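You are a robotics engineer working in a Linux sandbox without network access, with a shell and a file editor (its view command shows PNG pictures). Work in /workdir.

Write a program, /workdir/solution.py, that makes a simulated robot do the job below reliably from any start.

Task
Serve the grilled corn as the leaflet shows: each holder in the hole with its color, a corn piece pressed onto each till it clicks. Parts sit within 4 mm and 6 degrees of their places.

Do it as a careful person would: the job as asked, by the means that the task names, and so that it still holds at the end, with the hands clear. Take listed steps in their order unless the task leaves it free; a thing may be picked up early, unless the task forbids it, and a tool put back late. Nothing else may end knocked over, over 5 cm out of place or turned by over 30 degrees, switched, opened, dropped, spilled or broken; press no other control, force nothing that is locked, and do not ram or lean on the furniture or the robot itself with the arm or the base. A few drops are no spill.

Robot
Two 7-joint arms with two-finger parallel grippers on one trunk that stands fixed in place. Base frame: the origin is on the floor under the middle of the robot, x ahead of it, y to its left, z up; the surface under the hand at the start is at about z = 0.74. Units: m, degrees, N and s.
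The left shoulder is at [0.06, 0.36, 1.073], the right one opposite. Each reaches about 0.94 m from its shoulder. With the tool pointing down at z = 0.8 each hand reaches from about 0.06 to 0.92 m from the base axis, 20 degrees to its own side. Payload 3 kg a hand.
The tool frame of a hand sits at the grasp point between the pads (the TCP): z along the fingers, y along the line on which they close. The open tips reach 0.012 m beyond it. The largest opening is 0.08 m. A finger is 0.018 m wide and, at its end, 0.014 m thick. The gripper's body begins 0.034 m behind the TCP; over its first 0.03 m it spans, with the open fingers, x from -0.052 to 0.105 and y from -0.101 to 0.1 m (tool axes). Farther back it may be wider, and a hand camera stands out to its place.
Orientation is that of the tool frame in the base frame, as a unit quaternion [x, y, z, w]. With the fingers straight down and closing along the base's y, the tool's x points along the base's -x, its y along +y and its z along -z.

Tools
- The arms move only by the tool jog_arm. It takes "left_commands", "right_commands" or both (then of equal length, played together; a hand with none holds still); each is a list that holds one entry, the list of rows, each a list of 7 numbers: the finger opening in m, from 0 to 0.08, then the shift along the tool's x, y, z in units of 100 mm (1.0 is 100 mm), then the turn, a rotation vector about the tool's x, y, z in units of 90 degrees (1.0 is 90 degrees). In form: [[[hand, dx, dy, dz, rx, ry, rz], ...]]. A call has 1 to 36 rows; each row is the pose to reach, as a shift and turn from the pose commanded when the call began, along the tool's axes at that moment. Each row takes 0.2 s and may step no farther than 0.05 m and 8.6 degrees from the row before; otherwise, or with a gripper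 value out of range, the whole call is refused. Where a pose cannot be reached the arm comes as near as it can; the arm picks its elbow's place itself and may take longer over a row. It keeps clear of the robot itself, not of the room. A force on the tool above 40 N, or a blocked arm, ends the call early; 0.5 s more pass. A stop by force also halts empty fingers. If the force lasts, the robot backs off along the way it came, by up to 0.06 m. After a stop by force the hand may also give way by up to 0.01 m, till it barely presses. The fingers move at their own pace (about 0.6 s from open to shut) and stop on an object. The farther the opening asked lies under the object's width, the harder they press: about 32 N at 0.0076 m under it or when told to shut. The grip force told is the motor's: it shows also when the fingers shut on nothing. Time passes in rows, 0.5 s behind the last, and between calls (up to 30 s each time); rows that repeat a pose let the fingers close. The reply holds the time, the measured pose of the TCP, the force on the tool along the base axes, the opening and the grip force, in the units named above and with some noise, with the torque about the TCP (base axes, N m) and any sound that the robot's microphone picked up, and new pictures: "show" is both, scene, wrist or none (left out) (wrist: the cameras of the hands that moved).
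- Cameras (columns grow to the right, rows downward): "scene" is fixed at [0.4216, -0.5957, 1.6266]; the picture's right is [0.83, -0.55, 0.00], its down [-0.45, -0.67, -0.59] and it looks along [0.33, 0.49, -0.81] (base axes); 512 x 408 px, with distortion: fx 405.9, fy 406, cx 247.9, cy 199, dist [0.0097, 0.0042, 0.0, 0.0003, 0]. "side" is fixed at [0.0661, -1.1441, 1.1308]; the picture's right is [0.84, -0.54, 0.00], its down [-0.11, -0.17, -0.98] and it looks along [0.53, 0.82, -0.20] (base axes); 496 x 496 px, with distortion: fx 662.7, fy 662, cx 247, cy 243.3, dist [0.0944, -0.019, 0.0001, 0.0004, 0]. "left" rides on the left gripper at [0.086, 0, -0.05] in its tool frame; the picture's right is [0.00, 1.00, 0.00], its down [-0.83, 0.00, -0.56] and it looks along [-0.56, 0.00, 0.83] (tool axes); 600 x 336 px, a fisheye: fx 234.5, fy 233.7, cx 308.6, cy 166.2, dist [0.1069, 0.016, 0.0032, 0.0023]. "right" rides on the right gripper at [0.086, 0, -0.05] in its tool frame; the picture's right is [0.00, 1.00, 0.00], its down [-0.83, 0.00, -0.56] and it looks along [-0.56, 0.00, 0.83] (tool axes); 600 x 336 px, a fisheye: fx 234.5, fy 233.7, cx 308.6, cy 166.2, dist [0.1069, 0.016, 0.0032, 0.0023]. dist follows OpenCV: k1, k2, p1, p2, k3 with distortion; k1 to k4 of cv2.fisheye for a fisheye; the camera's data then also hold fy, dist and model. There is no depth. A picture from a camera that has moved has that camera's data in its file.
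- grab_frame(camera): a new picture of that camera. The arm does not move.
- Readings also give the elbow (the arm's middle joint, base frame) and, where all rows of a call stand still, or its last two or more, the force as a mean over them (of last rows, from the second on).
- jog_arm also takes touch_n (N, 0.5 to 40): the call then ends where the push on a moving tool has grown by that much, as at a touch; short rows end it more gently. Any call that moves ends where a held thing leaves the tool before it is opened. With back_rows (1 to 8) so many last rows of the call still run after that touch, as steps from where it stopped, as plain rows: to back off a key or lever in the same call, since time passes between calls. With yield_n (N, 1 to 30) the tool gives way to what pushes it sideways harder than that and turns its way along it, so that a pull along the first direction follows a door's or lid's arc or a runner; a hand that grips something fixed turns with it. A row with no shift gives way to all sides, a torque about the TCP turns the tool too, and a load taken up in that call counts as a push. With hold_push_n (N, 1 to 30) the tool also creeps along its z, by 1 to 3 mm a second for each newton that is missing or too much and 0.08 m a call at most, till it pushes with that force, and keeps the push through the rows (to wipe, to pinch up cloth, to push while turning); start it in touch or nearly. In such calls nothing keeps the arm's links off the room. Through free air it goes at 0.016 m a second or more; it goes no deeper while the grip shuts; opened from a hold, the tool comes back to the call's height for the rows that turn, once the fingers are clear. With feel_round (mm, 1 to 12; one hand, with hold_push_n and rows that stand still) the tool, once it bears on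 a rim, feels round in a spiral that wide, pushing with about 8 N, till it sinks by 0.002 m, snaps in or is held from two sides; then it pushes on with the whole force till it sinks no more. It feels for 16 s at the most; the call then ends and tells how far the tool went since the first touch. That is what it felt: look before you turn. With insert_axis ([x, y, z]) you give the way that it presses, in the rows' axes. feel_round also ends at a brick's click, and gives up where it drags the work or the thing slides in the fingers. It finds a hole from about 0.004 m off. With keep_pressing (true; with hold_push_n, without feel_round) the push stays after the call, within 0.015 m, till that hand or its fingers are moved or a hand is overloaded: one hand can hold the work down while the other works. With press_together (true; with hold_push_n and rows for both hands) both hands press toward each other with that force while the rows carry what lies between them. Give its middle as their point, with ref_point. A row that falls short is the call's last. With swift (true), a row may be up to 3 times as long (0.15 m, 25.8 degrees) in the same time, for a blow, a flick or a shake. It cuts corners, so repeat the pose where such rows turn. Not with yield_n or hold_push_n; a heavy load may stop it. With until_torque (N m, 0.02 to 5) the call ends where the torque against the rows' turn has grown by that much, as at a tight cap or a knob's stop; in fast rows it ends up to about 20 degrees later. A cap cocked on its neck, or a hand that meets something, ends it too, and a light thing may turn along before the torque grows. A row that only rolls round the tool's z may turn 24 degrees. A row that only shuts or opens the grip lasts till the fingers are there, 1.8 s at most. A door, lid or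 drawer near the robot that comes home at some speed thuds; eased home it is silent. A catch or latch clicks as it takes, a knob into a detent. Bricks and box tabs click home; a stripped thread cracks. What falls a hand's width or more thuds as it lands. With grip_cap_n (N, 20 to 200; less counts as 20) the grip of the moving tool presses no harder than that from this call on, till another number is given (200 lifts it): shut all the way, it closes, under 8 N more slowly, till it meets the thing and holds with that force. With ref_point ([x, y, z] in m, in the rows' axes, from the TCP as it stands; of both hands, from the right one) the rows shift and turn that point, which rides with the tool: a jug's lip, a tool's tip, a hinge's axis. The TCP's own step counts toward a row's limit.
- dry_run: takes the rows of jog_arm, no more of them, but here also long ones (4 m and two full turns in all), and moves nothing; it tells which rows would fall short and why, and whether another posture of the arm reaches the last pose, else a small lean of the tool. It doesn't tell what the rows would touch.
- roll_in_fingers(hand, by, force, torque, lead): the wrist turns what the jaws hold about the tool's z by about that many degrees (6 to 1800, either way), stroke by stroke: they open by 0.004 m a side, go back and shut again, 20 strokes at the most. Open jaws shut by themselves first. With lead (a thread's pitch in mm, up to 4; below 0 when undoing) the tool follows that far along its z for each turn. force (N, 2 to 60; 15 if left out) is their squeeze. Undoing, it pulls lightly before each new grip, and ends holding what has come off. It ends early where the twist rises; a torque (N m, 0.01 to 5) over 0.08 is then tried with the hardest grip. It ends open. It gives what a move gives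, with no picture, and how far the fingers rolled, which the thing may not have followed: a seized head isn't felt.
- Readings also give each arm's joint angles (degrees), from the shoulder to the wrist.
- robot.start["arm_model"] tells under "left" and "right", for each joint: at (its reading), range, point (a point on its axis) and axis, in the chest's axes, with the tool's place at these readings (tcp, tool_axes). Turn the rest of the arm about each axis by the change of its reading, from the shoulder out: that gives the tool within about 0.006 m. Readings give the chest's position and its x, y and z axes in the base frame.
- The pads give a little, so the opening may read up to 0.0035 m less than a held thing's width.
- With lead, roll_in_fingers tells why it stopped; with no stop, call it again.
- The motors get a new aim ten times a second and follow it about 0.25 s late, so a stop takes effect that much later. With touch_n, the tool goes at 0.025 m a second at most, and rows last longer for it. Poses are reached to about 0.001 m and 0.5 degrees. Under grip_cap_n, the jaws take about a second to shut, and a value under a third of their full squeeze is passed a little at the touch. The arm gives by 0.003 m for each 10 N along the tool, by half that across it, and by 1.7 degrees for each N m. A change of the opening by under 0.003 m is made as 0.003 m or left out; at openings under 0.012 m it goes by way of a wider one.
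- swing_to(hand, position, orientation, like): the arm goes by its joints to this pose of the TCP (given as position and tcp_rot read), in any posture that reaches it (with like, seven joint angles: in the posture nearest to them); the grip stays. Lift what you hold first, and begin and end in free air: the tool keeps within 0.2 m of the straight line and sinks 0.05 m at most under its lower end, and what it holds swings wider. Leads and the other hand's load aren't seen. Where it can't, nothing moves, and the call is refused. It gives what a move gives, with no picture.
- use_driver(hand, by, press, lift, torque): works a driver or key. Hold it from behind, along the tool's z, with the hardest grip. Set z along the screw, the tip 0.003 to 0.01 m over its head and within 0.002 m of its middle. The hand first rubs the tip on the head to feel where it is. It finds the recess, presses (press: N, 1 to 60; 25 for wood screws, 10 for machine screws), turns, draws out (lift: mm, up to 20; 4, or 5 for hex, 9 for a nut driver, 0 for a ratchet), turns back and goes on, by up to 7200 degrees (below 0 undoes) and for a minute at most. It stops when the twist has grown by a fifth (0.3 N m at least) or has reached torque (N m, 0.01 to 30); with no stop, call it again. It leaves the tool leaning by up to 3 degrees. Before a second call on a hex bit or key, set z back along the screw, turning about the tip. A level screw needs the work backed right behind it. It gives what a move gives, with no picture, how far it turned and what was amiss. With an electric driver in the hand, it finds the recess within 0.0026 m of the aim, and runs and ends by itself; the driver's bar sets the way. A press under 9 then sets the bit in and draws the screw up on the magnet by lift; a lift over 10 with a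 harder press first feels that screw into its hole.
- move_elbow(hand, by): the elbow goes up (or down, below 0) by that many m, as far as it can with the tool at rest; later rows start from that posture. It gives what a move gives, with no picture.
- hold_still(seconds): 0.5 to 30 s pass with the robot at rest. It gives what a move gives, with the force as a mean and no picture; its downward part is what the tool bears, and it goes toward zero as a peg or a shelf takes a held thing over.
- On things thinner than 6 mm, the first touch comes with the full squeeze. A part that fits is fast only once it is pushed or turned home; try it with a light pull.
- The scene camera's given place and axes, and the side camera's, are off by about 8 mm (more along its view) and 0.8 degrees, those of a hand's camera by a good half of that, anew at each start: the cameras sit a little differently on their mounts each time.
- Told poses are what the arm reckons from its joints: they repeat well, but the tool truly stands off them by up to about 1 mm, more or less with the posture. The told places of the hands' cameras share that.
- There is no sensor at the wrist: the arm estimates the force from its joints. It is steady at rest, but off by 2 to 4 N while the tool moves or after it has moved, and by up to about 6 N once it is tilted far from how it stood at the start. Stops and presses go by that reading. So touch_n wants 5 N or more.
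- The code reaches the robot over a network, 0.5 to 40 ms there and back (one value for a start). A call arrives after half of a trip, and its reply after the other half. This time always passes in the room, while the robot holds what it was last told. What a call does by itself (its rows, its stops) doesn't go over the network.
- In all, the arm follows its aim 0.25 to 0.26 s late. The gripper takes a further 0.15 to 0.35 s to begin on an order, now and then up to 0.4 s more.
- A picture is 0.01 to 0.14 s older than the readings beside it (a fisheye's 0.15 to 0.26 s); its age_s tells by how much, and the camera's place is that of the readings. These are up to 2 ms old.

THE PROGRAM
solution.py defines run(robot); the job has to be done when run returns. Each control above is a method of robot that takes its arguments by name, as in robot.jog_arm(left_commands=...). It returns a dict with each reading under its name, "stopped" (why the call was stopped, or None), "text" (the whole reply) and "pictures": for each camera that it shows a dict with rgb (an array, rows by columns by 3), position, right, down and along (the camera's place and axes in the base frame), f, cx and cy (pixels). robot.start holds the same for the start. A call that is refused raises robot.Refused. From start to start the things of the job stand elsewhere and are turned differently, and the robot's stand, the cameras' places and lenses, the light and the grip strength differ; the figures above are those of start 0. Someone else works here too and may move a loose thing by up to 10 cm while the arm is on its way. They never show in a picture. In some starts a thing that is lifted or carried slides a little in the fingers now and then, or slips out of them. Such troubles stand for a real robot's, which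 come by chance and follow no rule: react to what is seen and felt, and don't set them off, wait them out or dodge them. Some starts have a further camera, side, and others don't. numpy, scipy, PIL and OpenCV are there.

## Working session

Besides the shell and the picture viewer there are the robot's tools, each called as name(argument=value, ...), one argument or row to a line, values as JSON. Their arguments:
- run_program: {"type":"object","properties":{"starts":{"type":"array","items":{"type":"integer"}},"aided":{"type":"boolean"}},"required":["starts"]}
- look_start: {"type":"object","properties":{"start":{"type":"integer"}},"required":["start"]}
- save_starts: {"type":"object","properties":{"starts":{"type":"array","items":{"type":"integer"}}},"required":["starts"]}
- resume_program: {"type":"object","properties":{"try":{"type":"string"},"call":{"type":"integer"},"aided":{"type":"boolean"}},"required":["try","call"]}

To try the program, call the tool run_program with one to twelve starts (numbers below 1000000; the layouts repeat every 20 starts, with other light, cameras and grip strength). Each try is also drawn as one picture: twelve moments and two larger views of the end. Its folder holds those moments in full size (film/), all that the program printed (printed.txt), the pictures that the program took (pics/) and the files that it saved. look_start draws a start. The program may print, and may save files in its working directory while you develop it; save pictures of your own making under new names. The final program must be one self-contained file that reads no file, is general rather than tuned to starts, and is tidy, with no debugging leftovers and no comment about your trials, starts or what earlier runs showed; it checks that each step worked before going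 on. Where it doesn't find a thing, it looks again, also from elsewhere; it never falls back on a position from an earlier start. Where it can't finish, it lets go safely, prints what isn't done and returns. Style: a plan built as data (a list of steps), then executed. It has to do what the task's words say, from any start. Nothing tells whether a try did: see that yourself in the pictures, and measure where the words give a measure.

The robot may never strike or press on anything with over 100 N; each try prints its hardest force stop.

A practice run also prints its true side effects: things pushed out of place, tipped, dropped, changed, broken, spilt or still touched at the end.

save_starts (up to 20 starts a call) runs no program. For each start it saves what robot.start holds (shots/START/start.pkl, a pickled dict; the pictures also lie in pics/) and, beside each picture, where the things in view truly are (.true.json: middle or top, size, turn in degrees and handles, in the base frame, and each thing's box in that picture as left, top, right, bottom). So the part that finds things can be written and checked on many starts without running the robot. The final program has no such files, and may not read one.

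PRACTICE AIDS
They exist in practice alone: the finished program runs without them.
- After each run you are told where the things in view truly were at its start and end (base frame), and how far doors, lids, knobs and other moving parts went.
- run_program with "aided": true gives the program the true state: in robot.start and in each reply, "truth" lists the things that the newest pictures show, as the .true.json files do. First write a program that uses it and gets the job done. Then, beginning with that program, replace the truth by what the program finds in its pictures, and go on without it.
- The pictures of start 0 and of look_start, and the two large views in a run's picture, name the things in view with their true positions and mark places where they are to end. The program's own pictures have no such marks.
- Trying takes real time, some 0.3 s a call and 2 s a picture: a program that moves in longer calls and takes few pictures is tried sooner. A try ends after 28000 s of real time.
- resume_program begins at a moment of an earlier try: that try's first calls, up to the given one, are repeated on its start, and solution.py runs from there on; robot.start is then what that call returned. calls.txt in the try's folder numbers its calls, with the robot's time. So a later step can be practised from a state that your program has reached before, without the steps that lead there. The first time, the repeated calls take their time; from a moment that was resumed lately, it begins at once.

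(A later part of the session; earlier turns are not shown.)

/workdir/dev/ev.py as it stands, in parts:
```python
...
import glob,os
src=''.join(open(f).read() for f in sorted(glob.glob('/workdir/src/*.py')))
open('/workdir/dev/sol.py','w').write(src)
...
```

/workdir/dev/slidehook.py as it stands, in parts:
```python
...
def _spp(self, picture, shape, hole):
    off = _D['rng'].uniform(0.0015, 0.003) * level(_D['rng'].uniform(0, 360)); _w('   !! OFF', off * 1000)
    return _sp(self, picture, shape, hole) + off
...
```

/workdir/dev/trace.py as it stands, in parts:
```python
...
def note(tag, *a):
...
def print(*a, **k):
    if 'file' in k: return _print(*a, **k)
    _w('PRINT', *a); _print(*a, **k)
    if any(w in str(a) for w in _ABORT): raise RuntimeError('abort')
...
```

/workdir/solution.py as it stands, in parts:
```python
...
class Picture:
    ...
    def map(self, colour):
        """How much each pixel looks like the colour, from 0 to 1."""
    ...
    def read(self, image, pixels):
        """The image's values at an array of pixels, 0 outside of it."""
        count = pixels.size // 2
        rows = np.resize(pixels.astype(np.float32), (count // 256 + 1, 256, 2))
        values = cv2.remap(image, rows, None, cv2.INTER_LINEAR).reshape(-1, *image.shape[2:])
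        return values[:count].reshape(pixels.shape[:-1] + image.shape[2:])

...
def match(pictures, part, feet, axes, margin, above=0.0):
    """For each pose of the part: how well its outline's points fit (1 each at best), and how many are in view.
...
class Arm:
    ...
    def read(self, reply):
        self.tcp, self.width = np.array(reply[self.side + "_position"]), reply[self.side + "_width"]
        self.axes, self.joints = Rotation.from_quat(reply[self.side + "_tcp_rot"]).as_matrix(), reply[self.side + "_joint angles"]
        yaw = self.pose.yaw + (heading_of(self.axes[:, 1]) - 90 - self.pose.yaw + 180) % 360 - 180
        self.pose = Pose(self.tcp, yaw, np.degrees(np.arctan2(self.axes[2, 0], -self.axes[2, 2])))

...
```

```bash
cd /workdir; sed -n 1,290p src/e_job.py
```

```text
# ---------------------------------------------------------------- the job

# Hand positions (x, y towards the arm's own side, z) and pitches for looking over the table.
SURVEYS = [[((0.52, 0.42, 1.03), 0), ((0.73, 0.33, 1.03), 0), ((0.57, 0.08, 1.05), 0)],
           [((0.68, 0.44, 1.02), 0), ((0.66, 0.14, 1.03), 10), ((0.50, 0.22, 1.03), 15)],
           [((0.58, 0.44, 1.05), 15), ((0.76, 0.22, 1.02), 0), ((0.48, 0.02, 1.05), 10)]]
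PARKED = {"left": np.array([0.6, 0.44, 1.18]), "right": np.array([0.6, -0.53, 1.18])}
# Yaw, pitch, height and the distance short of the stand's middle for calibrating a camera.
CALIBRATION_VIEWS = [(-65, 0, 0.97, 0.04), (-10, -18, 0.98, 0.10), (0, 0, 0.92, 0.02), (10, 18, 0.98, -0.03), (65, 0, 0.97, 0.04)]
BORE_DARKNESS = 0.2     # an end face with the bore is darker in the middle than this, a plain one is not
MOST_TROUBLES, MOST_ACTIONS = 7, 30    # for each part
MOST_TRIES = 3          # with the same arm and grip, before another way is sought
MOST_BUMPS = 2          # after so many stops in what should be free air, the job is given up


class Job:
    def __init__(self, robot):
        self.arms = [Arm(robot, "left"), Arm(robot, "right")]
        self.stand = None
        self.loose = []                                  # parts that are not yet at their places
        self.done = {HOLDER: set(), CORN: set()}         # colours of the holes that have theirs
        self.load = None                                 # the transfer whose part is in a hand
        self.far, self.left = 0.0, 0.57                  # how far ahead and to the left there is known to be room
        self.grid = table_grid(0.01, TABLE)
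        self.bare = np.zeros(self.grid.shape[:2])        # where bare table was seen
        self.flat = np.zeros(self.grid.shape[:2])        # where table, wood or corn was seen
        self.tries = Counter()                           # how often each (arm, grip) was tried for the present hole
        self.surveys = itertools.cycle(SURVEYS[1:] + SURVEYS[:1])

    # -- what is on the table

    def seat(self, shape, hole):
        return self.stand.seat(shape, hole, hole if shape is HOLDER else "corn")

    def seated(self):
        return [self.seat(shape, hole) for shape, holes in self.done.items() for hole in holes]

    def planner(self, without=None):
        parts = [part for part in self.loose + self.seated() if part is not without]
        balls = np.concatenate([self.stand.balls(), *(part.balls() for part in parts)])
        clutter = self.grid[::2, ::2][cv2.blur(self.flat, (5, 5))[::2, ::2] < 0.65]
        clutter = np.insert(clutter + 0.022 * UP, 3, 0.013, axis=1)
        for x, y, _ in (part.middle for part in self.loose if part.shape is CORN or sunk(part)):
            self.far, self.left = max(self.far, x + 0.035), max(self.left, y + 0.15)
        return Planner(balls, clutter, max(self.far, self.stand.balls()[:, 0].max() + 0.01), self.left)

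    def free_spots(self, part, goal):
        """Bare places on the table, the handiest first."""
        bare = cv2.erode(self.bare, cv2.getStructuringElement(cv2.MORPH_ELLIPSE, (11, 11)), borderValue=0) > 0.6
        spots, planner = self.grid[::3, ::3][bare[::3, ::3]], self.planner(part)
        room = np.min(np.linalg.norm(spots[:, None, :2] - planner.balls[:, :2], axis=-1) - planner.balls[:, 3], axis=1)
        spots = spots[(room > 0.06) & (spots[:, 0] < planner.far - 0.06) & (spots[:, 0] > 0.42)]
        chosen = []
        for spot in sorted(spots, key=lambda s: apart(s, part.middle) + apart(s, goal.middle)):
            if all(apart(spot, other) > 0.05 for other in chosen):
                chosen.append(spot)
        return chosen[:16]

    def update(self, old, new):
        self.loose = [new if part is old else part for part in self.loose]
        return new

    def holds(self, arm):
        return self.load is not None and self.load.arm is arm

    # -- moving about

    def travel(self, arm, goal):
        """Goes to a pose with the other arm parked."""
        for other in self.arms:
            if other is not arm:
                self.park(other)
        self.fly(arm, goal)

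    def fly(self, arm, goal):
        """Up, across and down to a pose, over everything near the way."""
        start, height = arm.pose, 0.0
        if self.stand is None:
            height = max(start.tcp[2], goal.tcp[2])
        elif apart(start.tcp, goal.tcp) > 0.012 or np.hypot(goal.yaw - start.yaw, goal.pitch - start.pitch) > 8:
            balls = self.planner().balls
            tops = balls[:, 2] + balls[:, 3]
            for pose in (arm.drawn_in(start.towards(goal, share)) for share in np.linspace(0, 1, 12)):
                hang = -(box_corners(hand_boxes(0.08)) @ pose.axes[2]).min()
                if self.holds(arm):
                    held = self.load.grip.holding(self.load.part, np.zeros(3), pose.axes).balls()
                    hang = max(hang, np.max(held[:, 3] - held[:, 2]) + 0.012)
                for point, needs in ((pose.tcp, hang + 0.018), (pose.wrist, 0.11 + pose.tcp[2] - pose.wrist[2])):
                    near = np.linalg.norm(balls[:, :2] - point[:2], axis=1) < 0.17
                    height = max(height, np.max(tops[near], initial=SOCKET_TOP + 0.01) + needs)
        if start.tcp[2] < height - 0.004:
            arm.move(start.at_height(height))
        for pose in (goal.at_height(height), goal) if goal.tcp[2] < height - 0.004 else (goal,):
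            if height:
                arm.straighten()
            arm.move(pose)

    @staticmethod
    def is_parked(arm):
        return np.linalg.norm(arm.tcp - PARKED[arm.side]) < 0.02

    def park(self, arm):
        if not self.is_parked(arm):
            arm.rise()
            self.fly(arm, Pose(PARKED[arm.side], 0.0))

    def look_from(self, arm, pose):
        """A picture from the pose, or from the nearest one towards the shoulder that is allowed."""
        if self.stand is not None:
            planner, inwards = self.planner(), -level(arm.azimuth(pose.tcp))
            poses = (replace(pose, tcp=pose.tcp + inwards * back + UP * up)
                     for up in (0, 0.05) for back in np.arange(0, 0.25, 0.02))
            pose = next((p for p in poses if planner.allows(arm, p)), None)
            if pose is None:
                raise Trouble("there is no place to look from")
        self.travel(arm, pose)
        return arm.look().without([self.load.grip.holding(self.load.part, arm.tcp, arm.axes)] if self.holds(arm) else [])

    # -- looking

    def survey(self, arm, views):
        return [self.look_from(arm, Pose(np.array(place) * [1, -arm.sense, 1], 0.0, pitch)) for place, pitch in views]

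    def set_up_camera(self, arm):
        """Finds the stand, calibrates the arm's camera on it, and gives the pictures of the arm's side."""
        for views in SURVEYS:
            pictures = self.survey(arm, views)
            score, stand = locate_stand(pictures)
            if score < 0.7:
                continue
            self.stand = stand = replace(stand, colours=ring_colours(pictures, stand))
            outwards = arm.azimuth(stand.centre) / 2
            close = [self.look_from(arm, Pose(at_height(stand.centre - short * level(outwards + yaw), z), outwards + yaw, pitch))
                     for yaw, pitch, z, short in CALIBRATION_VIEWS]
            self.stand, misfit = calibrate(arm.camera, close, stand)
            note("cal", arm, misfit, self.stand, score)
            if misfit < 1.0:
                self.stand.colours = ring_colours(close, self.stand)
                return pictures
            arm.camera.mount = np.zeros(6)
        raise Trouble("the stand was not found")

    def chart_table(self, pictures):
        for picture in pictures:
            table, shown = picture.seen("table", self.grid)
            others = np.maximum(picture.seen("wood", self.grid)[0], picture.seen("corn", self.grid)[0])
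            self.bare = np.maximum(self.bare, table * shown)
            self.flat = np.maximum(self.flat, np.maximum(table, others) * shown)

    def sight_seated(self, pictures, shape, hole, reach=0.004):
        """The holder in its hole, or the corn piece on it, if the pictures show it there; else None."""
        seat = self.seat(shape, hole)
        seen = refine(pictures, seat if shape is CORN else replace(seat, shape=HOLDER_IN_RING), on_table(reach))
        filled = shape is CORN or seen_around(pictures, hole, seen.at(HOLE_DEPTH)[None], 0.004)[0] > 0.15
        note("seated", pictures[0], seat, replace(seen, shape=shape), seen_around(pictures, hole, seen.at(HOLE_DEPTH)[None], 0.004)[0])
        return seen if filled and seen.score > 0.5 and apart(seen.foot, seat.foot) < reach else None

    def find_anywhere(self, pictures, shape, colour, most, far):
        """Candidates for parts that stand or lie on the table, up to `far` ahead, or on the stand."""
        spots = table_grid(0.006, TABLE + 0.002) if shape is CORN else table_grid(0.004, TABLE)
        on_stand = self.stand.covers(spots)
        spots[on_stand, 2] = STAND_TOP
        floors = spots[~on_stand & (spots[..., 0] < far)], spots[on_stand]
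        return [part for floor in floors for part in find_parts(pictures, shape, colour, floor, most)]

    def find_holders(self, pictures):
        """Looks for the loose holders: on their tray, in another's hole or, failing these, anywhere."""
        missing = [colour for colour in COLOURS if colour not in self.done[HOLDER]]
        self.loose = [part for part in self.loose if part.shape is not HOLDER]
        pictures = [picture.without([], self.stand) for picture in pictures]
        tray = table_grid(0.004, TRAY_FLOOR).reshape(-1, 3)
        tray = tray[seen_around(pictures, "dark", tray, 0.02) > 0.4]
        for colour in missing:
            found = find_parts(pictures, HOLDER, colour, tray, 1, lying=False)
            found += [settle(pictures, self.stand.seat(HOLDER, hole, colour), 0.003) for hole in missing if hole != colour]
            best = max((part.score for part in found), default=0.0)
            if best < 0.68:
                least = max(best + 0.08, 0.72 * (colour == "white"))    # the table is nearly white too
                fallen = self.find_anywhere(pictures, HOLDER, colour, 1, self.planner().far + 0.02)
                found += [part for part in fallen if part.score > least]
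            self.loose += distinct(found, 1)

    def find_corn(self, pictures):
        """Looks for the loose corn pieces: lying or standing about or, not clicked home, on a holder."""
        perched = [self.seat(CORN, hole) for hole in self.done[HOLDER] - self.done[CORN] if self.sight_seated(pictures, CORN, hole)]
        on_holders = perched + [self.seat(CORN, hole) for hole in self.done[CORN]]
        pictures, most = [picture.without(on_holders, self.stand) for picture in pictures], len(COLOURS) - len(on_holders)
        found = distinct(self.find_anywhere(pictures, CORN, "corn", most, np.inf), most)
        self.loose = [part for part in self.loose if part.shape is not CORN] + perched + found

    def survey_anew(self):
        views = next(self.surveys)
        return [picture for arm in sorted(self.arms, key=self.is_parked) for picture in self.survey(arm, views)]

    def find_loose(self, shape, pictures):
        """Finds the loose parts of one kind, looking from more places while any is missing."""
        for further in range(len(SURVEYS)):
            if further:
                pictures = pictures + self.survey_anew()
            (self.find_holders if shape is HOLDER else self.find_corn)(pictures)
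            if sum(part.shape is shape for part in self.loose) + len(self.done[shape]) == len(COLOURS):
                return

    def take_stock(self):
        """Finds the stand and all the parts."""
        pictures = [picture for arm in self.arms for picture in self.set_up_camera(arm)]
        self.chart_table(pictures)
        for shape in (HOLDER, CORN):
            self.find_loose(shape, pictures)
        note("stock", self)

    def look_at_stand(self, arm):
        """Pictures of the stand from two sides."""
        outwards = arm.azimuth(self.stand.centre) / 2
        return [self.look_from(arm, Pose(at_height(self.stand.centre - 0.05 * level(outwards + yaw), 1.02), outwards + yaw))
                for yaw in (-40, 40)]

    def find_stand_again(self, pictures):
        score, stand = locate_stand(pictures, self.stand.yaw + np.arange(-30, 31, 5))
        guesses = [self.stand, replace(self.stand, centre=at_height(stand.centre, self.stand.centre[2]), yaw=stand.yaw)]
        self.stand = max((refine_stand(pictures, guess, self.done) for guess in guesses), key=lambda fit: fit[0])[1]

    def look_again(self, shape, hole):
        """Looks at the stand anew and, with empty hands, for the loose parts from other places."""
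        arm = self.load.arm if self.load else self.arms[int(self.stand.hole(hole)[1] < 0)]
        pictures = self.look_at_stand(arm)
        self.find_stand_again(pictures)
        if self.load:
            return
        fast = shape is HOLDER or sum(each.clicks for each in self.arms) > len(self.done[CORN])
        if fast and self.sight_seated(pictures, shape, hole):
            self.done[shape].add(hole)
        self.find_loose(shape, pictures + self.survey_anew())
        note("again", self)

    def sight(self, picture, part):
        """The part as a close picture shows it."""
        seen = settle([picture.without([], self.stand)], part, 0.012)
        note("sight", picture, part, seen)
        if seen.score < (0.2 if in_shadow(part) else 0.55):
            raise Trouble(f"the {part.colour} part is no longer where it was")
        if seen.shape is CORN and seen.axis[2] > 0.7 and bore_darkness(picture, seen.at(CORN.length), seen.axis) > BORE_DARKNESS:
            seen = seen.flipped()
        return self.update(part, seen)

    def tell_ends(self, part):
        """Looks at the ends of a lying corn piece; gives the piece with its bore at its foot, if they can be seen."""
        views, darkness, planner = [], {}, self.planner()
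        for arm, end in itertools.product(self.arms, (1, -1)):
            azimuth = arm.azimuth(part.middle)
            turned = (heading_of(end * part.axis) - azimuth + 180) % 360 - 180
            poses = (Pose(at_height(part.middle - end * 0.085 * part.axis, z), azimuth + turned + full)
                     for z in (0.87, 0.93) for full in (0, -360, 360))
            pose = next((p for p in poses if planner.allows(arm, p)), None)
            if pose:
                views.append((apart(arm.shoulder, part.middle) + abs(pose.yaw - azimuth) / 2000, arm, end, pose))
        for _, arm, end, pose in sorted(views, key=lambda view: view[0]):
            if end not in darkness and all(abs(d - BORE_DARKNESS) < 0.12 for d in darkness.values()):
                self.travel(arm, pose)
                picture = arm.look()
                seen = self.sight(picture, part)
                if apart(seen.middle, part.middle) > 0.02 or angle_between(seen.axis, part.axis) > 25:
                    raise Trouble("the lying corn piece has moved")
                part = seen
                darkness[end] = bore_darkness(picture, part.middle - end * part.axis * CORN.length / 2, -end * part.axis)
                note("ends", end, darkness[end], picture, part)
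        if not darkness:
            return part
        bore_first = darkness.get(1, BORE_DARKNESS) > darkness.get(-1, BORE_DARKNESS)
        return self.update(part, replace(part if bore_first else part.flipped(), end_known=True))

    # -- picking and placing

    def parts_for(self, shape, hole):
        return [part for part in self.loose if part.colour == self.seat(shape, hole).colour]

    def next_leg(self, part, goal, hole):
        """The first transfer of the simplest route that takes the part to its goal, or None."""
        def holds(grips):
            return [hold for hold in itertools.product(self.arms, grips) if self.tries[hold] < MOST_TRIES]

        shape, spots, planner = part.shape, self.free_spots(part, goal), self.planner(part)
        if shape is CORN:
            upright = [(Part(shape, part.colour, spot, UP), None) for spot in spots]
        else:
            taken = [p.foot for p in self.loose + self.seated()]
            upright = [(self.stand.seat(shape, other, part.colour), other) for other in COLOURS
                       if other != hole and all(apart(foot, self.stand.hole(other)) > 0.02 for foot in taken)]
        lying = [(Part(shape, part.colour, *resting(shape, spot, heading), end_known=True), None)
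                 for spot in spots[:6] for heading in range(0, 360, 45)] if part.axis[2] < 0.7 else []
```

```bash
cd /workdir; sed -n 290,545p src/e_job.py; cat dev/trace.py; cat /tmp/ins.py; cat dev/summ.sh
```

```text
                 for spot in spots[:6] for heading in range(0, 360, 45)] if part.axis[2] < 0.7 else []
        routes = [(GRIPS[shape], [*stops, [(goal, hole)]]) for stops in ([], [upright], [lying], [lying, upright])]
        if shape is CORN and part.lying:
            aside = [(replace(stop, end_known=False), None) for stop, _ in lying]
            routes = routes * part.end_known + [(END_GRIPS, [aside])]
        return next(filter(None, (planner.route(holds(grips), part, stages)[1] for grips, stages in routes)), None)

    def choose(self, shape, hole):
        """The next transfer towards filling the hole; parts that stand ready come first."""
        goal, parts = self.seat(shape, hole), self.parts_for(shape, hole)
        if not parts:
            raise Trouble(f"no {goal.colour} part is in sight")
        for part in sorted(parts, key=lambda p: (p.leaning or p.axis[2] < 0, apart(p.middle, goal.middle))):
            if part.lying and shape is CORN and not part.end_known:
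                part = self.tell_ends(part)
            leg = self.next_leg(part, goal, hole)
            if leg:
                return leg
        raise Trouble(f"no way was found to the {hole} hole")

    def pick(self, transfer):
        """Takes the part if it is where the transfer expects it; if it is not, notes its new place."""
        note("transfer", transfer)
        arm, part, shape = transfer.arm, transfer.part, transfer.part.shape
        self.tries[arm, transfer.grip] += 1
        arm.fingers(OPEN_TO_PICK[shape])
        self.travel(arm, transfer.pick.backed(LOOK_BACK[shape]))
        seen = self.sight(arm.look(), part)
        if apart(seen.middle, part.middle) > 0.006 or angle_between(seen.axis, part.axis) > 10:
            return
        pose = transfer.grip.pose(seen, transfer.pick.yaw)
        arm.move(pose.backed(LOOK_BACK[shape] - 0.01), within=0.001)
        arm.feel_towards(pose)
        picture = arm.look()
        there = seen if in_shadow(seen) else refine([picture.without([], self.stand)], seen, on_table(0.006), above=hidden_under(seen))
        note("there", picture, seen, there)
        if np.linalg.norm(arm.tcp - pose.tcp) > 0.003 or there.score < 0.2 or apart(there.middle, seen.middle) > 0.006:
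            arm.move(pose.backed(LOOK_BACK[shape]))
            raise Trouble(f"the {part.colour} part is not between the fingers")
        arm.fingers(0.0)
        if all(abs(arm.width - width) > 0.003 for width in shape.widths):
            raise Trouble(f"the fingers closed to {arm.width:.4f} m on the {part.colour} part")
        self.loose.remove(seen)
        grip = transfer.grip.shut_on(there if shape is CORN and not seen.lying else seen, arm.tcp, arm.axes)
        self.load = replace(transfer, part=seen, grip=grip, first_sight=(picture, there))
        self.lift()

    def lift(self):
        """Lifts the gripped part a little; if it slides in the fingers, it goes straight down again."""
        load, arm = self.load, self.load.arm
        grasp, gripped = arm.pose, arm.width
        arm.move(grasp.raised(0.04))
        grip = self.sight_grip(arm.look())
        slid = math.dist(grip.foot, load.grip.foot)
        if slid > 0.012 or arm.width < gripped - 0.003:
            load.grip = grip
            self.set_down(arm, grasp.raised(slid))
            self.leave(grasp)
            self.loose.append(load.part)
            raise Trouble("the part slid in the fingers and was put back")

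    def leave(self, pose):
        """Opens the hand, which stands near the pose, and rises clear of the part."""
        arm, self.load = self.load.arm, None
        arm.release()
        arm.move(pose.raised(0.075))

    def sight_grip(self, picture):
        """Checks that the part is still held, and measures how it sits in the fingers now."""
        self.check_load()
        load, arm = self.load, self.load.arm
        if not -60 < load.grip.lean < 25:    # the fingers hide too much of it
            return load.grip
        held = load.grip.holding(load.part, arm.tcp, arm.axes)
        seen = holder_in_hand(picture, held) if held.shape is HOLDER else corn_in_hand(picture, *load.first_sight)
        note("held", picture, load, seen)
        return Grip.of(seen, arm.tcp, arm.axes) if seen.score > 0.55 else load.grip

    def deliver(self):
        """Brings the held part over its goal, measures both, and sets it in, on or down."""
        load, arm, shape, hole = self.load, self.load.arm, self.load.part.shape, self.load.hole
        goal = self.stand.seat(shape, hole, load.part.colour) if hole else load.goal
        if apart(goal.middle, load.goal.middle) > 0.012:
            option = self.planner().best_pose(arm, goal, load.grip, picking=False)
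            if option is None:
                raise Trouble("the place is out of reach with this grip")
            load.goal, load.place = goal, option[1]
        self.travel(arm, load.grip.pose(goal, load.place.yaw).raised(0.085 if hole else 0.045))
        picture = arm.look()
        load.grip = self.sight_grip(picture)
        if hole:
            held = load.grip.holding(load.part, arm.tcp, arm.axes)
            goal = replace(goal, foot=at_height(self.sight_place(picture.without([held]), shape, hole), goal.foot[2]))
        pose = load.grip.pose(goal, load.place.yaw)
        if sunk(goal):
            self.insert_holder(arm, pose, sunk(goal))
        elif hole:
            self.press_corn(arm, pose)
        else:
            arm.lower(pose.raised(0.027), within=0.001)
            self.set_down(arm, pose)
        self.leave(pose)
        if not hole or (shape is HOLDER and hole != goal.colour):
            self.loose.append(goal)
        elif self.sight_seated([arm.look()], shape, hole):
            self.done[shape].add(hole)
        else:
            raise Trouble("the part is not seen at its place")

    def sight_place(self, picture, shape, hole):
        """Where a close picture shows the empty hole for a holder, or the holder for a corn piece."""
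        if shape is CORN:
            seen = self.sight_seated([picture], HOLDER, hole, 0.007)
        else:
            seen = refine([picture], self.stand.ring(hole), on_table(0.007))
            note("mark", picture, self.stand.ring(hole), seen)
        if seen is None or (shape is HOLDER and seen.score < 0.6):
            raise Trouble("the place for the part is not where it was")
        return seen.foot

    def check_load(self):
        if self.load.arm.width < self.load.part.shape.widths[0] / 2:
            raise Slip("the part slipped out of the fingers")

    def insert_holder(self, arm, seated, depth):
        """Sinks the holder into its hole. It goes slowly past the rim, since a hard touch there swings it."""
        arm.lower(seated.raised(depth + 0.012), within=0.0005)
        if arm.feel_towards(seated.raised(depth - 0.01), force=6, step=0.0015):
            note("rim", arm, seated)
            arm.press_down(8, 3, feel_round=5)
            note("feel", arm, seated)
        else:
            arm.feel_towards(seated.raised(-0.008))
        note("insert", arm, seated)
        self.check_load()
        if arm.tcp[2] > seated.tcp[2] + depth - 0.012:
            raise Trouble("the holder did not go into the hole")

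    def press_corn(self, arm, seated):
        arm.lower(seated.raised(HOLDER.length - HEAD_TOP + 0.012), within=0.001)
        clicks = arm.clicks
        arm.feel_towards(seated.raised(-0.01))
        note("touch", arm, seated)
        if arm.tcp[2] > seated.tcp[2] + 0.02:
            raise Trouble("the corn piece missed the spike")
        for force in (22, 28, 32):
            if arm.clicks == clicks:
                arm.press_down(force, 9)
                note("press", arm, seated, arm.clicks - clicks)
        self.check_load()
        if arm.clicks == clicks:
            raise Trouble("the corn piece did not click")

    def set_down(self, arm, at_rest):
        touched = arm.feel_towards(at_rest.raised(-0.012), force=6, step=0.0025)
        note("setdown", arm, at_rest, touched)
        self.check_load()
        if not touched or arm.tcp[2] > at_rest.tcp[2] + 0.012:
            raise Trouble("the part did not come to rest")

    def put_back(self):
        """Returns the held part to where it was picked up."""
        self.load.goal, self.load.place, self.load.hole = self.load.part, self.load.pick, None
        self.deliver()

    def back_off(self):
        """After trouble: empty hands open, and all hands rise clear."""
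        for arm in self.arms:
            if arm.opening == 0 and not self.holds(arm):
                arm.release()
            arm.rise()

    def let_go(self):
        """Lowers a part that is still held until it touches, and leaves it there."""
        arm, spots = self.load.arm, self.free_spots(self.load.part, self.load.part)
        spot = spots[0] if spots else self.load.part.middle
        self.travel(arm, replace(self.load.pick, tcp=at_height(spot, 0.9)))
        arm.feel_towards(arm.pose.at_height(TABLE), force=6)
        arm.release()
        self.load = None
        arm.rise()

    def attempt(self, action, *arguments):
        """Runs an action and tells whether it worked; after trouble the hands are brought clear."""
        try:
            action(*arguments)
            return True
        except Trouble as trouble:
            print(f"{action.__name__.replace('_', ' ')}: {trouble}")
            if isinstance(trouble, Slip):
                self.load = None
            elif self.load:
                self.load.troubles += 1
            if action != self.back_off:
                self.attempt(self.back_off)
            return False

    # -- the steps of the plan

    def fetch(self, shape, hole):
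        self.pick(self.choose(shape, hole))

    def fill(self, shape, hole):
        """Brings a holder, or a corn piece, to one hole; after trouble it looks again and goes on."""
        if shape is CORN and hole not in self.done[HOLDER]:
            return
        troubles, worked = 0, True
        self.tries.clear()
        for _ in range(MOST_ACTIONS):
            if hole in self.done[shape] or troubles == MOST_TROUBLES or sum(arm.bumps for arm in self.arms) >= MOST_BUMPS:
                break
            if not worked:
                worked = self.attempt(self.look_again, shape, hole)
                if worked and not self.load and not self.parts_for(shape, hole):
                    break
            elif not self.load:
                worked = self.attempt(self.fetch, shape, hole)
            else:
                worked = self.attempt(self.deliver if self.load.troubles < 2 else self.put_back)
            troubles += not worked
        for action in (self.put_back, self.let_go):
            if self.load:
                self.attempt(action)

    def clear_hands(self):
        for arm in self.arms:
            self.park(arm)

    def holes_for(self, shape):
        """The holes, those first that lie farthest from the arm on the side of the parts."""
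        middle = np.mean([part.middle for part in self.loose if part.shape is shape] or [self.stand.centre], axis=0)
        shoulder = self.arms[int(middle[1] < 0)].shoulder
        return sorted(COLOURS, key=lambda hole: -apart(self.stand.hole(hole), shoulder))

    def report(self):
        missing = [f"the {hole} holder is not in its hole" for hole in COLOURS if hole not in self.done[HOLDER]]
        missing += [f"no corn piece is on the {hole} holder" for hole in COLOURS if hole not in self.done[CORN]]
        print("Not done: " + "; ".join(missing) if missing else "The corn is served.")


def note(*args):
    pass


def run(robot):
    job = Job(robot)
    plan = []
    if job.attempt(job.take_stock):
        for shape in (HOLDER, CORN):
            plan += 2 * [(job.fill, shape, hole) for hole in job.holes_for(shape)]    # the second round makes up for failures
    plan.append((job.clear_hands,))
    for action, *arguments in plan:
        job.attempt(action, *arguments)
    job.report()


# ---------------------------------------------------------------- development trace (not part of the final program)
import pickle as _pk, time as _time, traceback as _tb
np.set_printoptions(suppress=True, precision=1, linewidth=200)
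_LOG = open('trace.txt', 'w'); _PICS = []; _S = dict(truth=[], t=0, n=0)
def _w(*a): print('%5.0f #%d' % (_S['t'], _S['n']), *a, file=_LOG, flush=True)
def _true(part):
    key = 'piece' if part.shape is CORN else 'stand' if part.shape is RING else part.colour + ' corn'
    T = [t for t in _S['truth'] if key in t['name']]
    if not T: return None
    if part.shape is RING:
        H = Stand(at_height(T[0]['centre'], STAND_TOP), T[0]['yaw']).place(HOLES); h = min(H, key=lambda h: apart(h, part.foot)); return 'err %s' % ((part.foot - h) * 1000)
    t = min(T, key=lambda t: np.linalg.norm(part.middle - t['centre']))
    return 'err %s tilt %s/%.0f' % ((part.middle - t['centre']) * 1000, t.get('tilt'), angle_between(part.axis, UP))
def _p(p): return None if p is None else '%s@%s%s sc %.2f %s' % (p.colour, p.middle * 1000, ' L%.0f' % heading_of(p.axis) if p.lying else ' INV' if p.axis[2] < 0 else '', p.score, _true(p) or '')
def note(tag, *a):
    if tag == 'cal': _w(tag, a[0].side, 'misfit %.2f' % a[1], a[0].camera.mount[:3] * 1000, a[2].centre * 1000, '%.1f' % a[2].yaw, a[2].colours, '%.2f' % a[3])
    elif tag in ('stock', 'again'): _w(tag, a[0].stand.centre * 1000, '%.1f' % a[0].stand.yaw, *['\n            ' + _p(p) for p in a[0].loose])
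    elif tag == 'transfer': t = a[0]; _w('TRANSFER', t.arm.side, t.part.colour, 'lean', t.grip.lean, 'pick yaw %.0f pitch %.0f' % (t.pick.yaw, t.pick.pitch), '->', t.hole, t.goal.middle * 1000, 'lying' if t.goal.lying else '')
    elif tag == 'seated' and a[2].score < -0.5: pass
    elif tag in ('sight', 'mark', 'moved', 'seated'): _w(' ', tag, _p(a[2]), 'shift', (a[2].middle - a[1].middle) * 1000, *['%.2f' % x for x in a[3:]])
    elif tag == 'there': _w(' ', tag, _p(a[2]), a[2] and (a[2].middle - a[1].middle) * 1000)
    elif tag == 'held':
        g = Grip.of(a[2], a[0].tcp, a[0].axes); _w(' ', tag, _p(a[2]), 'dfoot', (np.array(g.foot) - a[1].grip.foot) * 1000, 'dlean %.1f' % (g.lean - a[1].grip.lean), 'NOM', _true(a[1].grip.holding(a[1].part, a[0].tcp, a[0].axes)), 'yaw %.0f' % a[1].arm.pose.yaw)
    elif tag in ('insert', 'feel', 'touch', 'press', 'setdown'): _w(' ', tag, (a[0].tcp - a[1].tcp) * 1000, _S['F'], a[2:])
    elif tag == 'ends': _w(' ', tag, a[0], '%.2f' % a[1])
    else: _w(' ', tag, *['%.2f' % x if isinstance(x, (float, np.floating)) else x for x in a])
    for x in a:
        if isinstance(x, Picture):
            for r in _PICS[::-1]:
                if r['shot'] is x.shot: r['notes'].append((tag, [(p.shape is CORN, p.shape is RING, p.colour, p.foot, p.axis, p.score) for p in a if isinstance(p, Part)])); break
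_read = Arm.read
def _r(self, reply):
    _S['t'] = reply['time']; _S['F'] = reply[self.side + '_wrist_force']
    if reply.get('truth') is not None: _S['truth'] = reply['truth']
    out = _read(self, reply)
    print(_S['n'], self.side[0], (self.tcp * 1000).round().astype(int), 'y%.0f p%.0f' % (self.pose.yaw, self.pose.pitch), np.round(reply[self.side + '_joint angles']).astype(int), (np.array(reply[self.side + '_elbow']) * 100).round().astype(int), file=_JL, flush=True)
    return out
_JL = open('joints.txt', 'w')
Arm.read = _r
_jog = Arm.command
def _j(self, rows, **k):
    _S['n'] += 1
    if _S['n'] > 900: raise RuntimeError('too many calls')
    try: reply = _jog(self, rows, **k)
    except Trouble as e: _w('   !!', e, self.tcp * 1000); raise
    heard = [l for l in reply['text'].split('\n') if 'heard' in l and 'snap' not in l]
    if heard or (reply['stopped'] and 'touch_n' not in k and 'feel_round' not in k): _w('   !!', heard, reply['stopped'], self.tcp * 1000)
    return reply
Arm.command = _j
_look = Arm.look
def _l(self):
    p = _look(self); shot = p.shot
    _PICS.append(dict(shot=shot, side=self.side, cam=self.camera, p=p.tcp, R=p.axes, width=p.opening, truth=_S['truth'], n=_S['n'], notes=[])); return p
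Arm.look = _l
_print = print
def print(*a, **k):
    if 'file' in k: return _print(*a, **k)
    _w('PRINT', *a); _print(*a, **k)
    if any(w in str(a) for w in _ABORT): raise RuntimeError('abort')
_ABORT = ('blocked', 'falls short')
_run = run
def run(robot):
    t0 = _time.process_time()
    try: _run(robot)
    except Exception: _w(_tb.format_exc()); raise
    finally:
        _w('cpu %.0f' % (_time.process_time() - t0))
        for r in _PICS:
            c = r.pop('cam'); r['mount'], r['gain'] = c.mount, c.gain
            r['shot'] = dict(r['shot'], rgb=None)
        _pk.dump(_PICS, open('log.pkl', 'wb'))
import sys,re
for s in sys.argv[1:]:
    print('==',s); o=[]; n=0
    for l in open(f'{s}/trace.txt'):
        if re.search('SLIDE|OFF|PRINT|thud',l): o.append('\n'+l.strip()[:70] if 'OFF' not in l else l.split('OFF')[1].strip())
        elif ' held ' in l and 'NOM' in l: o.append('\n  '+re.sub(r'@\[.*?\]','',l.split('held')[1].split('NOM')[0].strip()))
        elif ' mark ' in l: o.append('mark'+l.split('err')[1].split('shift')[0])
        elif ' insert ' in l: o.append('z%.0f'%float(l.split('[')[1].split(']')[0].split()[2]))
    print('\n'.join(' '.join(o).split('\n')[:26]))
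#!/bin/bash
# summary of the newest batch
cd /workdir/runs; b=${1:-$(ls | tail -1 | cut -d_ -f1)}
for d in ${b}_*; do echo "== $d $(tail -1 $d/trace.txt)"; grep -E "PRINT|!!|moved|feel|ends|Error|TRANSFER.*(None|lean -?[1-9])" $d/trace.txt | cut -c1-${2:-130} | head -${3:-14}; done
```

```bash
cd /workdir; cat > dev/final.py <<'E'
import re,glob,ast,builtins
src=''.join(open(f).read() for f in sorted(glob.glob('/workdir/src/*.py')))
src=src.replace('def note(*args):\n    pass\n\n\n','')
src=''.join(l for l in src.splitlines(True) if not re.match(r'\s*note\(',l))
src=src.rstrip('\n')+'\n'
assert 'note(' not in src
tree=ast.parse(src)
names={}
for n in ast.walk(tree):
    if isinstance(n,ast.Name): names.setdefault(n.id,[0,0])[isinstance(n.ctx,ast.Load)]+=1
    if isinstance(n,ast.Attribute): names.setdefault(n.attr,[0,0])[isinstance(n.ctx,ast.Load)]+=1
for n in ast.walk(tree):
    if isinstance(n,(ast.FunctionDef,ast.ClassDef)) and not n.name.startswith('__') and n.name!='run' and not names.get(n.name,[0,0])[1]: print('unused def',n.name)
    if isinstance(n,(ast.Import,ast.ImportFrom)):
        for a in n.names:
            if not names.get(a.asname or a.name,[0,0])[1]: print('unused import',a.name)
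    if isinstance(n,ast.FunctionDef):
        st={x.id for x in ast.walk(n) if isinstance(x,ast.Name) and isinstance(x.ctx,ast.Store)}|{a.arg for a in n.args.args}
        ld={x.id for x in ast.walk(n) if isinstance(x,ast.Name) and isinstance(x.ctx,ast.Load)}
        u=st-ld-{'_','self'}
        if u: print('unused in',n.name,u)
for k,(s,l) in names.items():
    if s and not l and k!='_': print('stored only',k)
open('/workdir/solution.py','w').write(src); print(src.count('\n'),'lines; longest',max(map(len,src.splitlines())))
E
python3 dev/final.py; sed -i 's/uniform(0.0015, 0.003)/uniform(0.0015, 0.0025)/' dev/slidehook.py; cat src/*.py dev/trace.py dev/slidehook.py > solution.py; python3 -m py_compile solution.py
```

```text
unused in shut_on {'tcp', 'axes', 'part'}
unused in find_stand_again {'score'}
1549 lines; longest 139
```

run_program(
  starts=[0,6,12,15],
  aided=true,
)

```text
start 0: the program ran to its end; ended at 285 s after 163 calls; force stops 0; side effects: none; picture: runs/024_start0/film.png
truly, at the start (base frame, m): corn stand middle [0.703, -0.05, 0.763], turned 55.0 degrees; red corn holder middle [0.649, 0.356, 0.801], turned -88.0 degrees; white corn holder middle [0.774, 0.241, 0.801], turned -88.0 degrees; blue corn holder middle [0.654, 0.236, 0.801], turned -88.0 degrees; green corn holder middle [0.768, 0.361, 0.801], turned -88.0 degrees; purple corn holder middle [0.711, 0.298, 0.801], turned -88.0 degrees; grilled corn piece middle [0.784, -0.324, 0.78], turned 90.0 degrees; grilled corn piece middle [0.784, -0.456, 0.78], turned 90.0 degrees; grilled corn piece middle [0.718, -0.39, 0.78], turned 90.0 degrees; grilled corn piece middle [0.652, -0.324, 0.78], turned 90.0 degrees; grilled corn piece middle [0.523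, -0.376, 0.764], turned 70.0 degrees; black prep tray middle [0.711, 0.298, 0.752], turned -88.0 degrees
truly, at the end (base frame, m): corn stand middle [0.703, -0.05, 0.763], turned 55.0 degrees; red corn holder middle [0.615, -0.134, 0.812], turned -128.0 degrees; white corn holder middle [0.69, -0.113, 0.812], turned -100.0 degrees; blue corn holder middle [0.682, -0.036, 0.812], turned -108.0 degrees; green corn holder middle [0.758, -0.014, 0.812], turned -145.0 degrees; purple corn holder middle [0.75, 0.064, 0.812], turned -105.0 degrees; grilled corn piece middle [0.784, -0.324, 0.78], turned 90.0 degrees; grilled corn piece middle [0.784, -0.456, 0.78], turned 90.0 degrees; grilled corn piece middle [0.718, -0.39, 0.78], turned 90.0 degrees; grilled corn piece middle [0.652, -0.324, 0.78], turned 90.0 degrees; grilled corn piece middle [0.523, -0.376, 0.764], turned 70.0 degrees
5 holders in

start 6: the program ran to its end; ended at 311 s after 162 calls; force stops 0; side effects: none; picture: runs/024_start6/film.png
truly, at the start (base frame, m): corn stand middle [0.61, -0.005, 0.763], turned 83.0 degrees; red corn holder middle [0.579, 0.347, 0.801], turned -85.0 degrees; white corn holder middle [0.709, 0.239, 0.801], turned -85.0 degrees; blue corn holder middle [0.59, 0.228, 0.801], turned -85.0 degrees; green corn holder middle [0.698, 0.358, 0.801], turned -85.0 degrees; purple corn holder middle [0.644, 0.293, 0.801], turned -85.0 degrees; grilled corn piece middle [0.702, -0.248, 0.78], turned 98.0 degrees; grilled corn piece middle [0.721, -0.379, 0.78], turned 98.0 degrees; grilled corn piece middle [0.647, -0.323, 0.78], turned 98.0 degrees; grilled corn piece middle [0.572, -0.267, 0.78], turned 98.0 degrees; grilled corn piece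 middle [0.613, -0.4, 0.768], turned 54.0 degrees; brown prep tray middle [0.647, -0.323, 0.745], turned -82.0 degrees; black prep tray middle [0.644, 0.293, 0.752], turned -85.0 degrees
truly, at the end (base frame, m): corn stand middle [0.61, -0.005, 0.763], turned 83.0 degrees; red corn holder middle [0.57, -0.121, 0.812], turned -96.0 degrees; white corn holder middle [0.627, -0.068, 0.812], turned -109.0 degrees; blue corn holder middle [0.585, -0.002, 0.812], turned -90.0 degrees; green corn holder middle [0.642, 0.051, 0.812], turned -111.0 degrees; purple corn holder middle [0.601, 0.117, 0.812], turned -100.0 degrees; grilled corn piece middle [0.702, -0.248, 0.78], turned 98.0 degrees; grilled corn piece middle [0.721, -0.379, 0.78], turned 98.0 degrees; grilled corn piece middle [0.647, -0.323, 0.78], turned 98.0 degrees; grilled corn piece middle [0.572, -0.267, 0.78], turned 98.0 degrees; grilled corn piece middle [0.613, -0.4, 0.768], turned 54.0 degrees; napkin middle [0.626, -0.634, 0.757], its own corners [[0.604, -0.635, 0.74], [0.559, -0.707, 0.741], [0.653, -0.636, 0.741], [0.661, -0.51, 0.743]], 23% lying open
5 holders in

start 12: the program ran to its end; ended at 284 s after 161 calls; force stops 0; side effects: none; picture: runs/024_start12/film.png
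truly, at the start (base frame, m): corn stand middle [0.611, -0.024, 0.763], turned 161.0 degrees; red corn holder middle [0.621, 0.314, 0.801], turned -93.0 degrees; white corn holder middle [0.734, 0.187, 0.801], turned -93.0 degrees; blue corn holder middle [0.614, 0.194, 0.801], turned -93.0 degrees; green corn holder middle [0.741, 0.307, 0.801], turned -93.0 degrees; purple corn holder middle [0.678, 0.25, 0.801], turned -93.0 degrees; grilled corn piece middle [0.728, -0.319, 0.78], turned 89.0 degrees; grilled corn piece middle [0.725, -0.451, 0.78], turned 89.0 degrees; grilled corn piece middle [0.66, -0.383, 0.78], turned 89.0 degrees; grilled corn piece middle [0.596, -0.315, 0.78], turned 89.0 degrees; grilled corn piece middle [0.476, -0.399, 0.764], turned -173.0 degrees; brown prep tray middle [0.66, -0.383, 0.745], turned -91.0 degrees; black prep tray middle [0.678, 0.25, 0.752], turned -93.0 degrees
truly, at the end (base frame, m): corn stand middle [0.611, -0.024, 0.763], turned 161.0 degrees; red corn holder middle [0.716, -0.087, 0.812], turned -122.0 degrees; white corn holder middle [0.676, -0.02, 0.812], turned -110.0 degrees; blue corn holder middle [0.603, -0.047, 0.812], turned -113.0 degrees; green corn holder middle [0.563, 0.019, 0.812], turned -122.0 degrees; purple corn holder middle [0.489, -0.008, 0.812], turned -124.0 degrees; grilled corn piece middle [0.728, -0.319, 0.78], turned 89.0 degrees; grilled corn piece middle [0.725, -0.451, 0.78], turned 89.0 degrees; grilled corn piece middle [0.66, -0.383, 0.78], turned 89.0 degrees; grilled corn piece middle [0.596, -0.315, 0.78], turned 89.0 degrees; grilled corn piece middle [0.476, -0.399, 0.764], turned -173.0 degrees
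5 holders in

start 15: the program ran to its end; ended at 294 s after 162 calls; force stops 0; side effects: none; picture: runs/024_start15/film.png
truly, at the start (base frame, m): corn stand middle [0.657, -0.001, 0.763], turned 62.0 degrees; red corn holder middle [0.588, 0.36, 0.801], turned -82.0 degrees; white corn holder middle [0.723, 0.257, 0.801], turned -82.0 degrees; blue corn holder middle [0.604, 0.241, 0.801], turned -82.0 degrees; green corn holder middle [0.707, 0.376, 0.801], turned -82.0 degrees; purple corn holder middle [0.655, 0.308, 0.801], turned -82.0 degrees; grilled corn piece middle [0.731, -0.263, 0.78], turned 87.0 degrees; grilled corn piece middle [0.725, -0.395, 0.78], turned 87.0 degrees; grilled corn piece middle [0.662, -0.326, 0.78], turned 87.0 degrees; grilled corn piece middle [0.599, -0.256, 0.78], turned 87.0 degrees; grilled corn piece middle [0.573, -0.366, 0.768], turned -99.0 degrees; black prep tray middle [0.655, 0.308, 0.752], turned -82.0 degrees; brown prep tray middle [0.662, -0.326, 0.745], turned -93.0 degrees
truly, at the end (base frame, m): corn stand middle [0.657, -0.001, 0.763], turned 62.0 degrees; red corn holder middle [0.578, -0.094, 0.812], turned -123.0 degrees; white corn holder middle [0.651, -0.065, 0.812], turned -110.0 degrees; blue corn holder middle [0.635, 0.011, 0.812], turned -101.0 degrees; green corn holder middle [0.707, 0.041, 0.812], turned -110.0 degrees; purple corn holder middle [0.692, 0.117, 0.812], turned -97.0 degrees; grilled corn piece middle [0.731, -0.263, 0.78], turned 87.0 degrees; grilled corn piece middle [0.725, -0.395, 0.78], turned 87.0 degrees; grilled corn piece middle [0.662, -0.326, 0.78], turned 87.0 degrees; grilled corn piece middle [0.599, -0.256, 0.78], turned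 87.0 degrees; grilled corn piece middle [0.573, -0.366, 0.768], turned -99.0 degrees; napkin middle [0.626, -0.634, 0.757], its own corners [[0.604, -0.635, 0.74], [0.558, -0.707, 0.741], [0.653, -0.636, 0.741], [0.661, -0.51, 0.743]], 23% lying open
5 holders in
```

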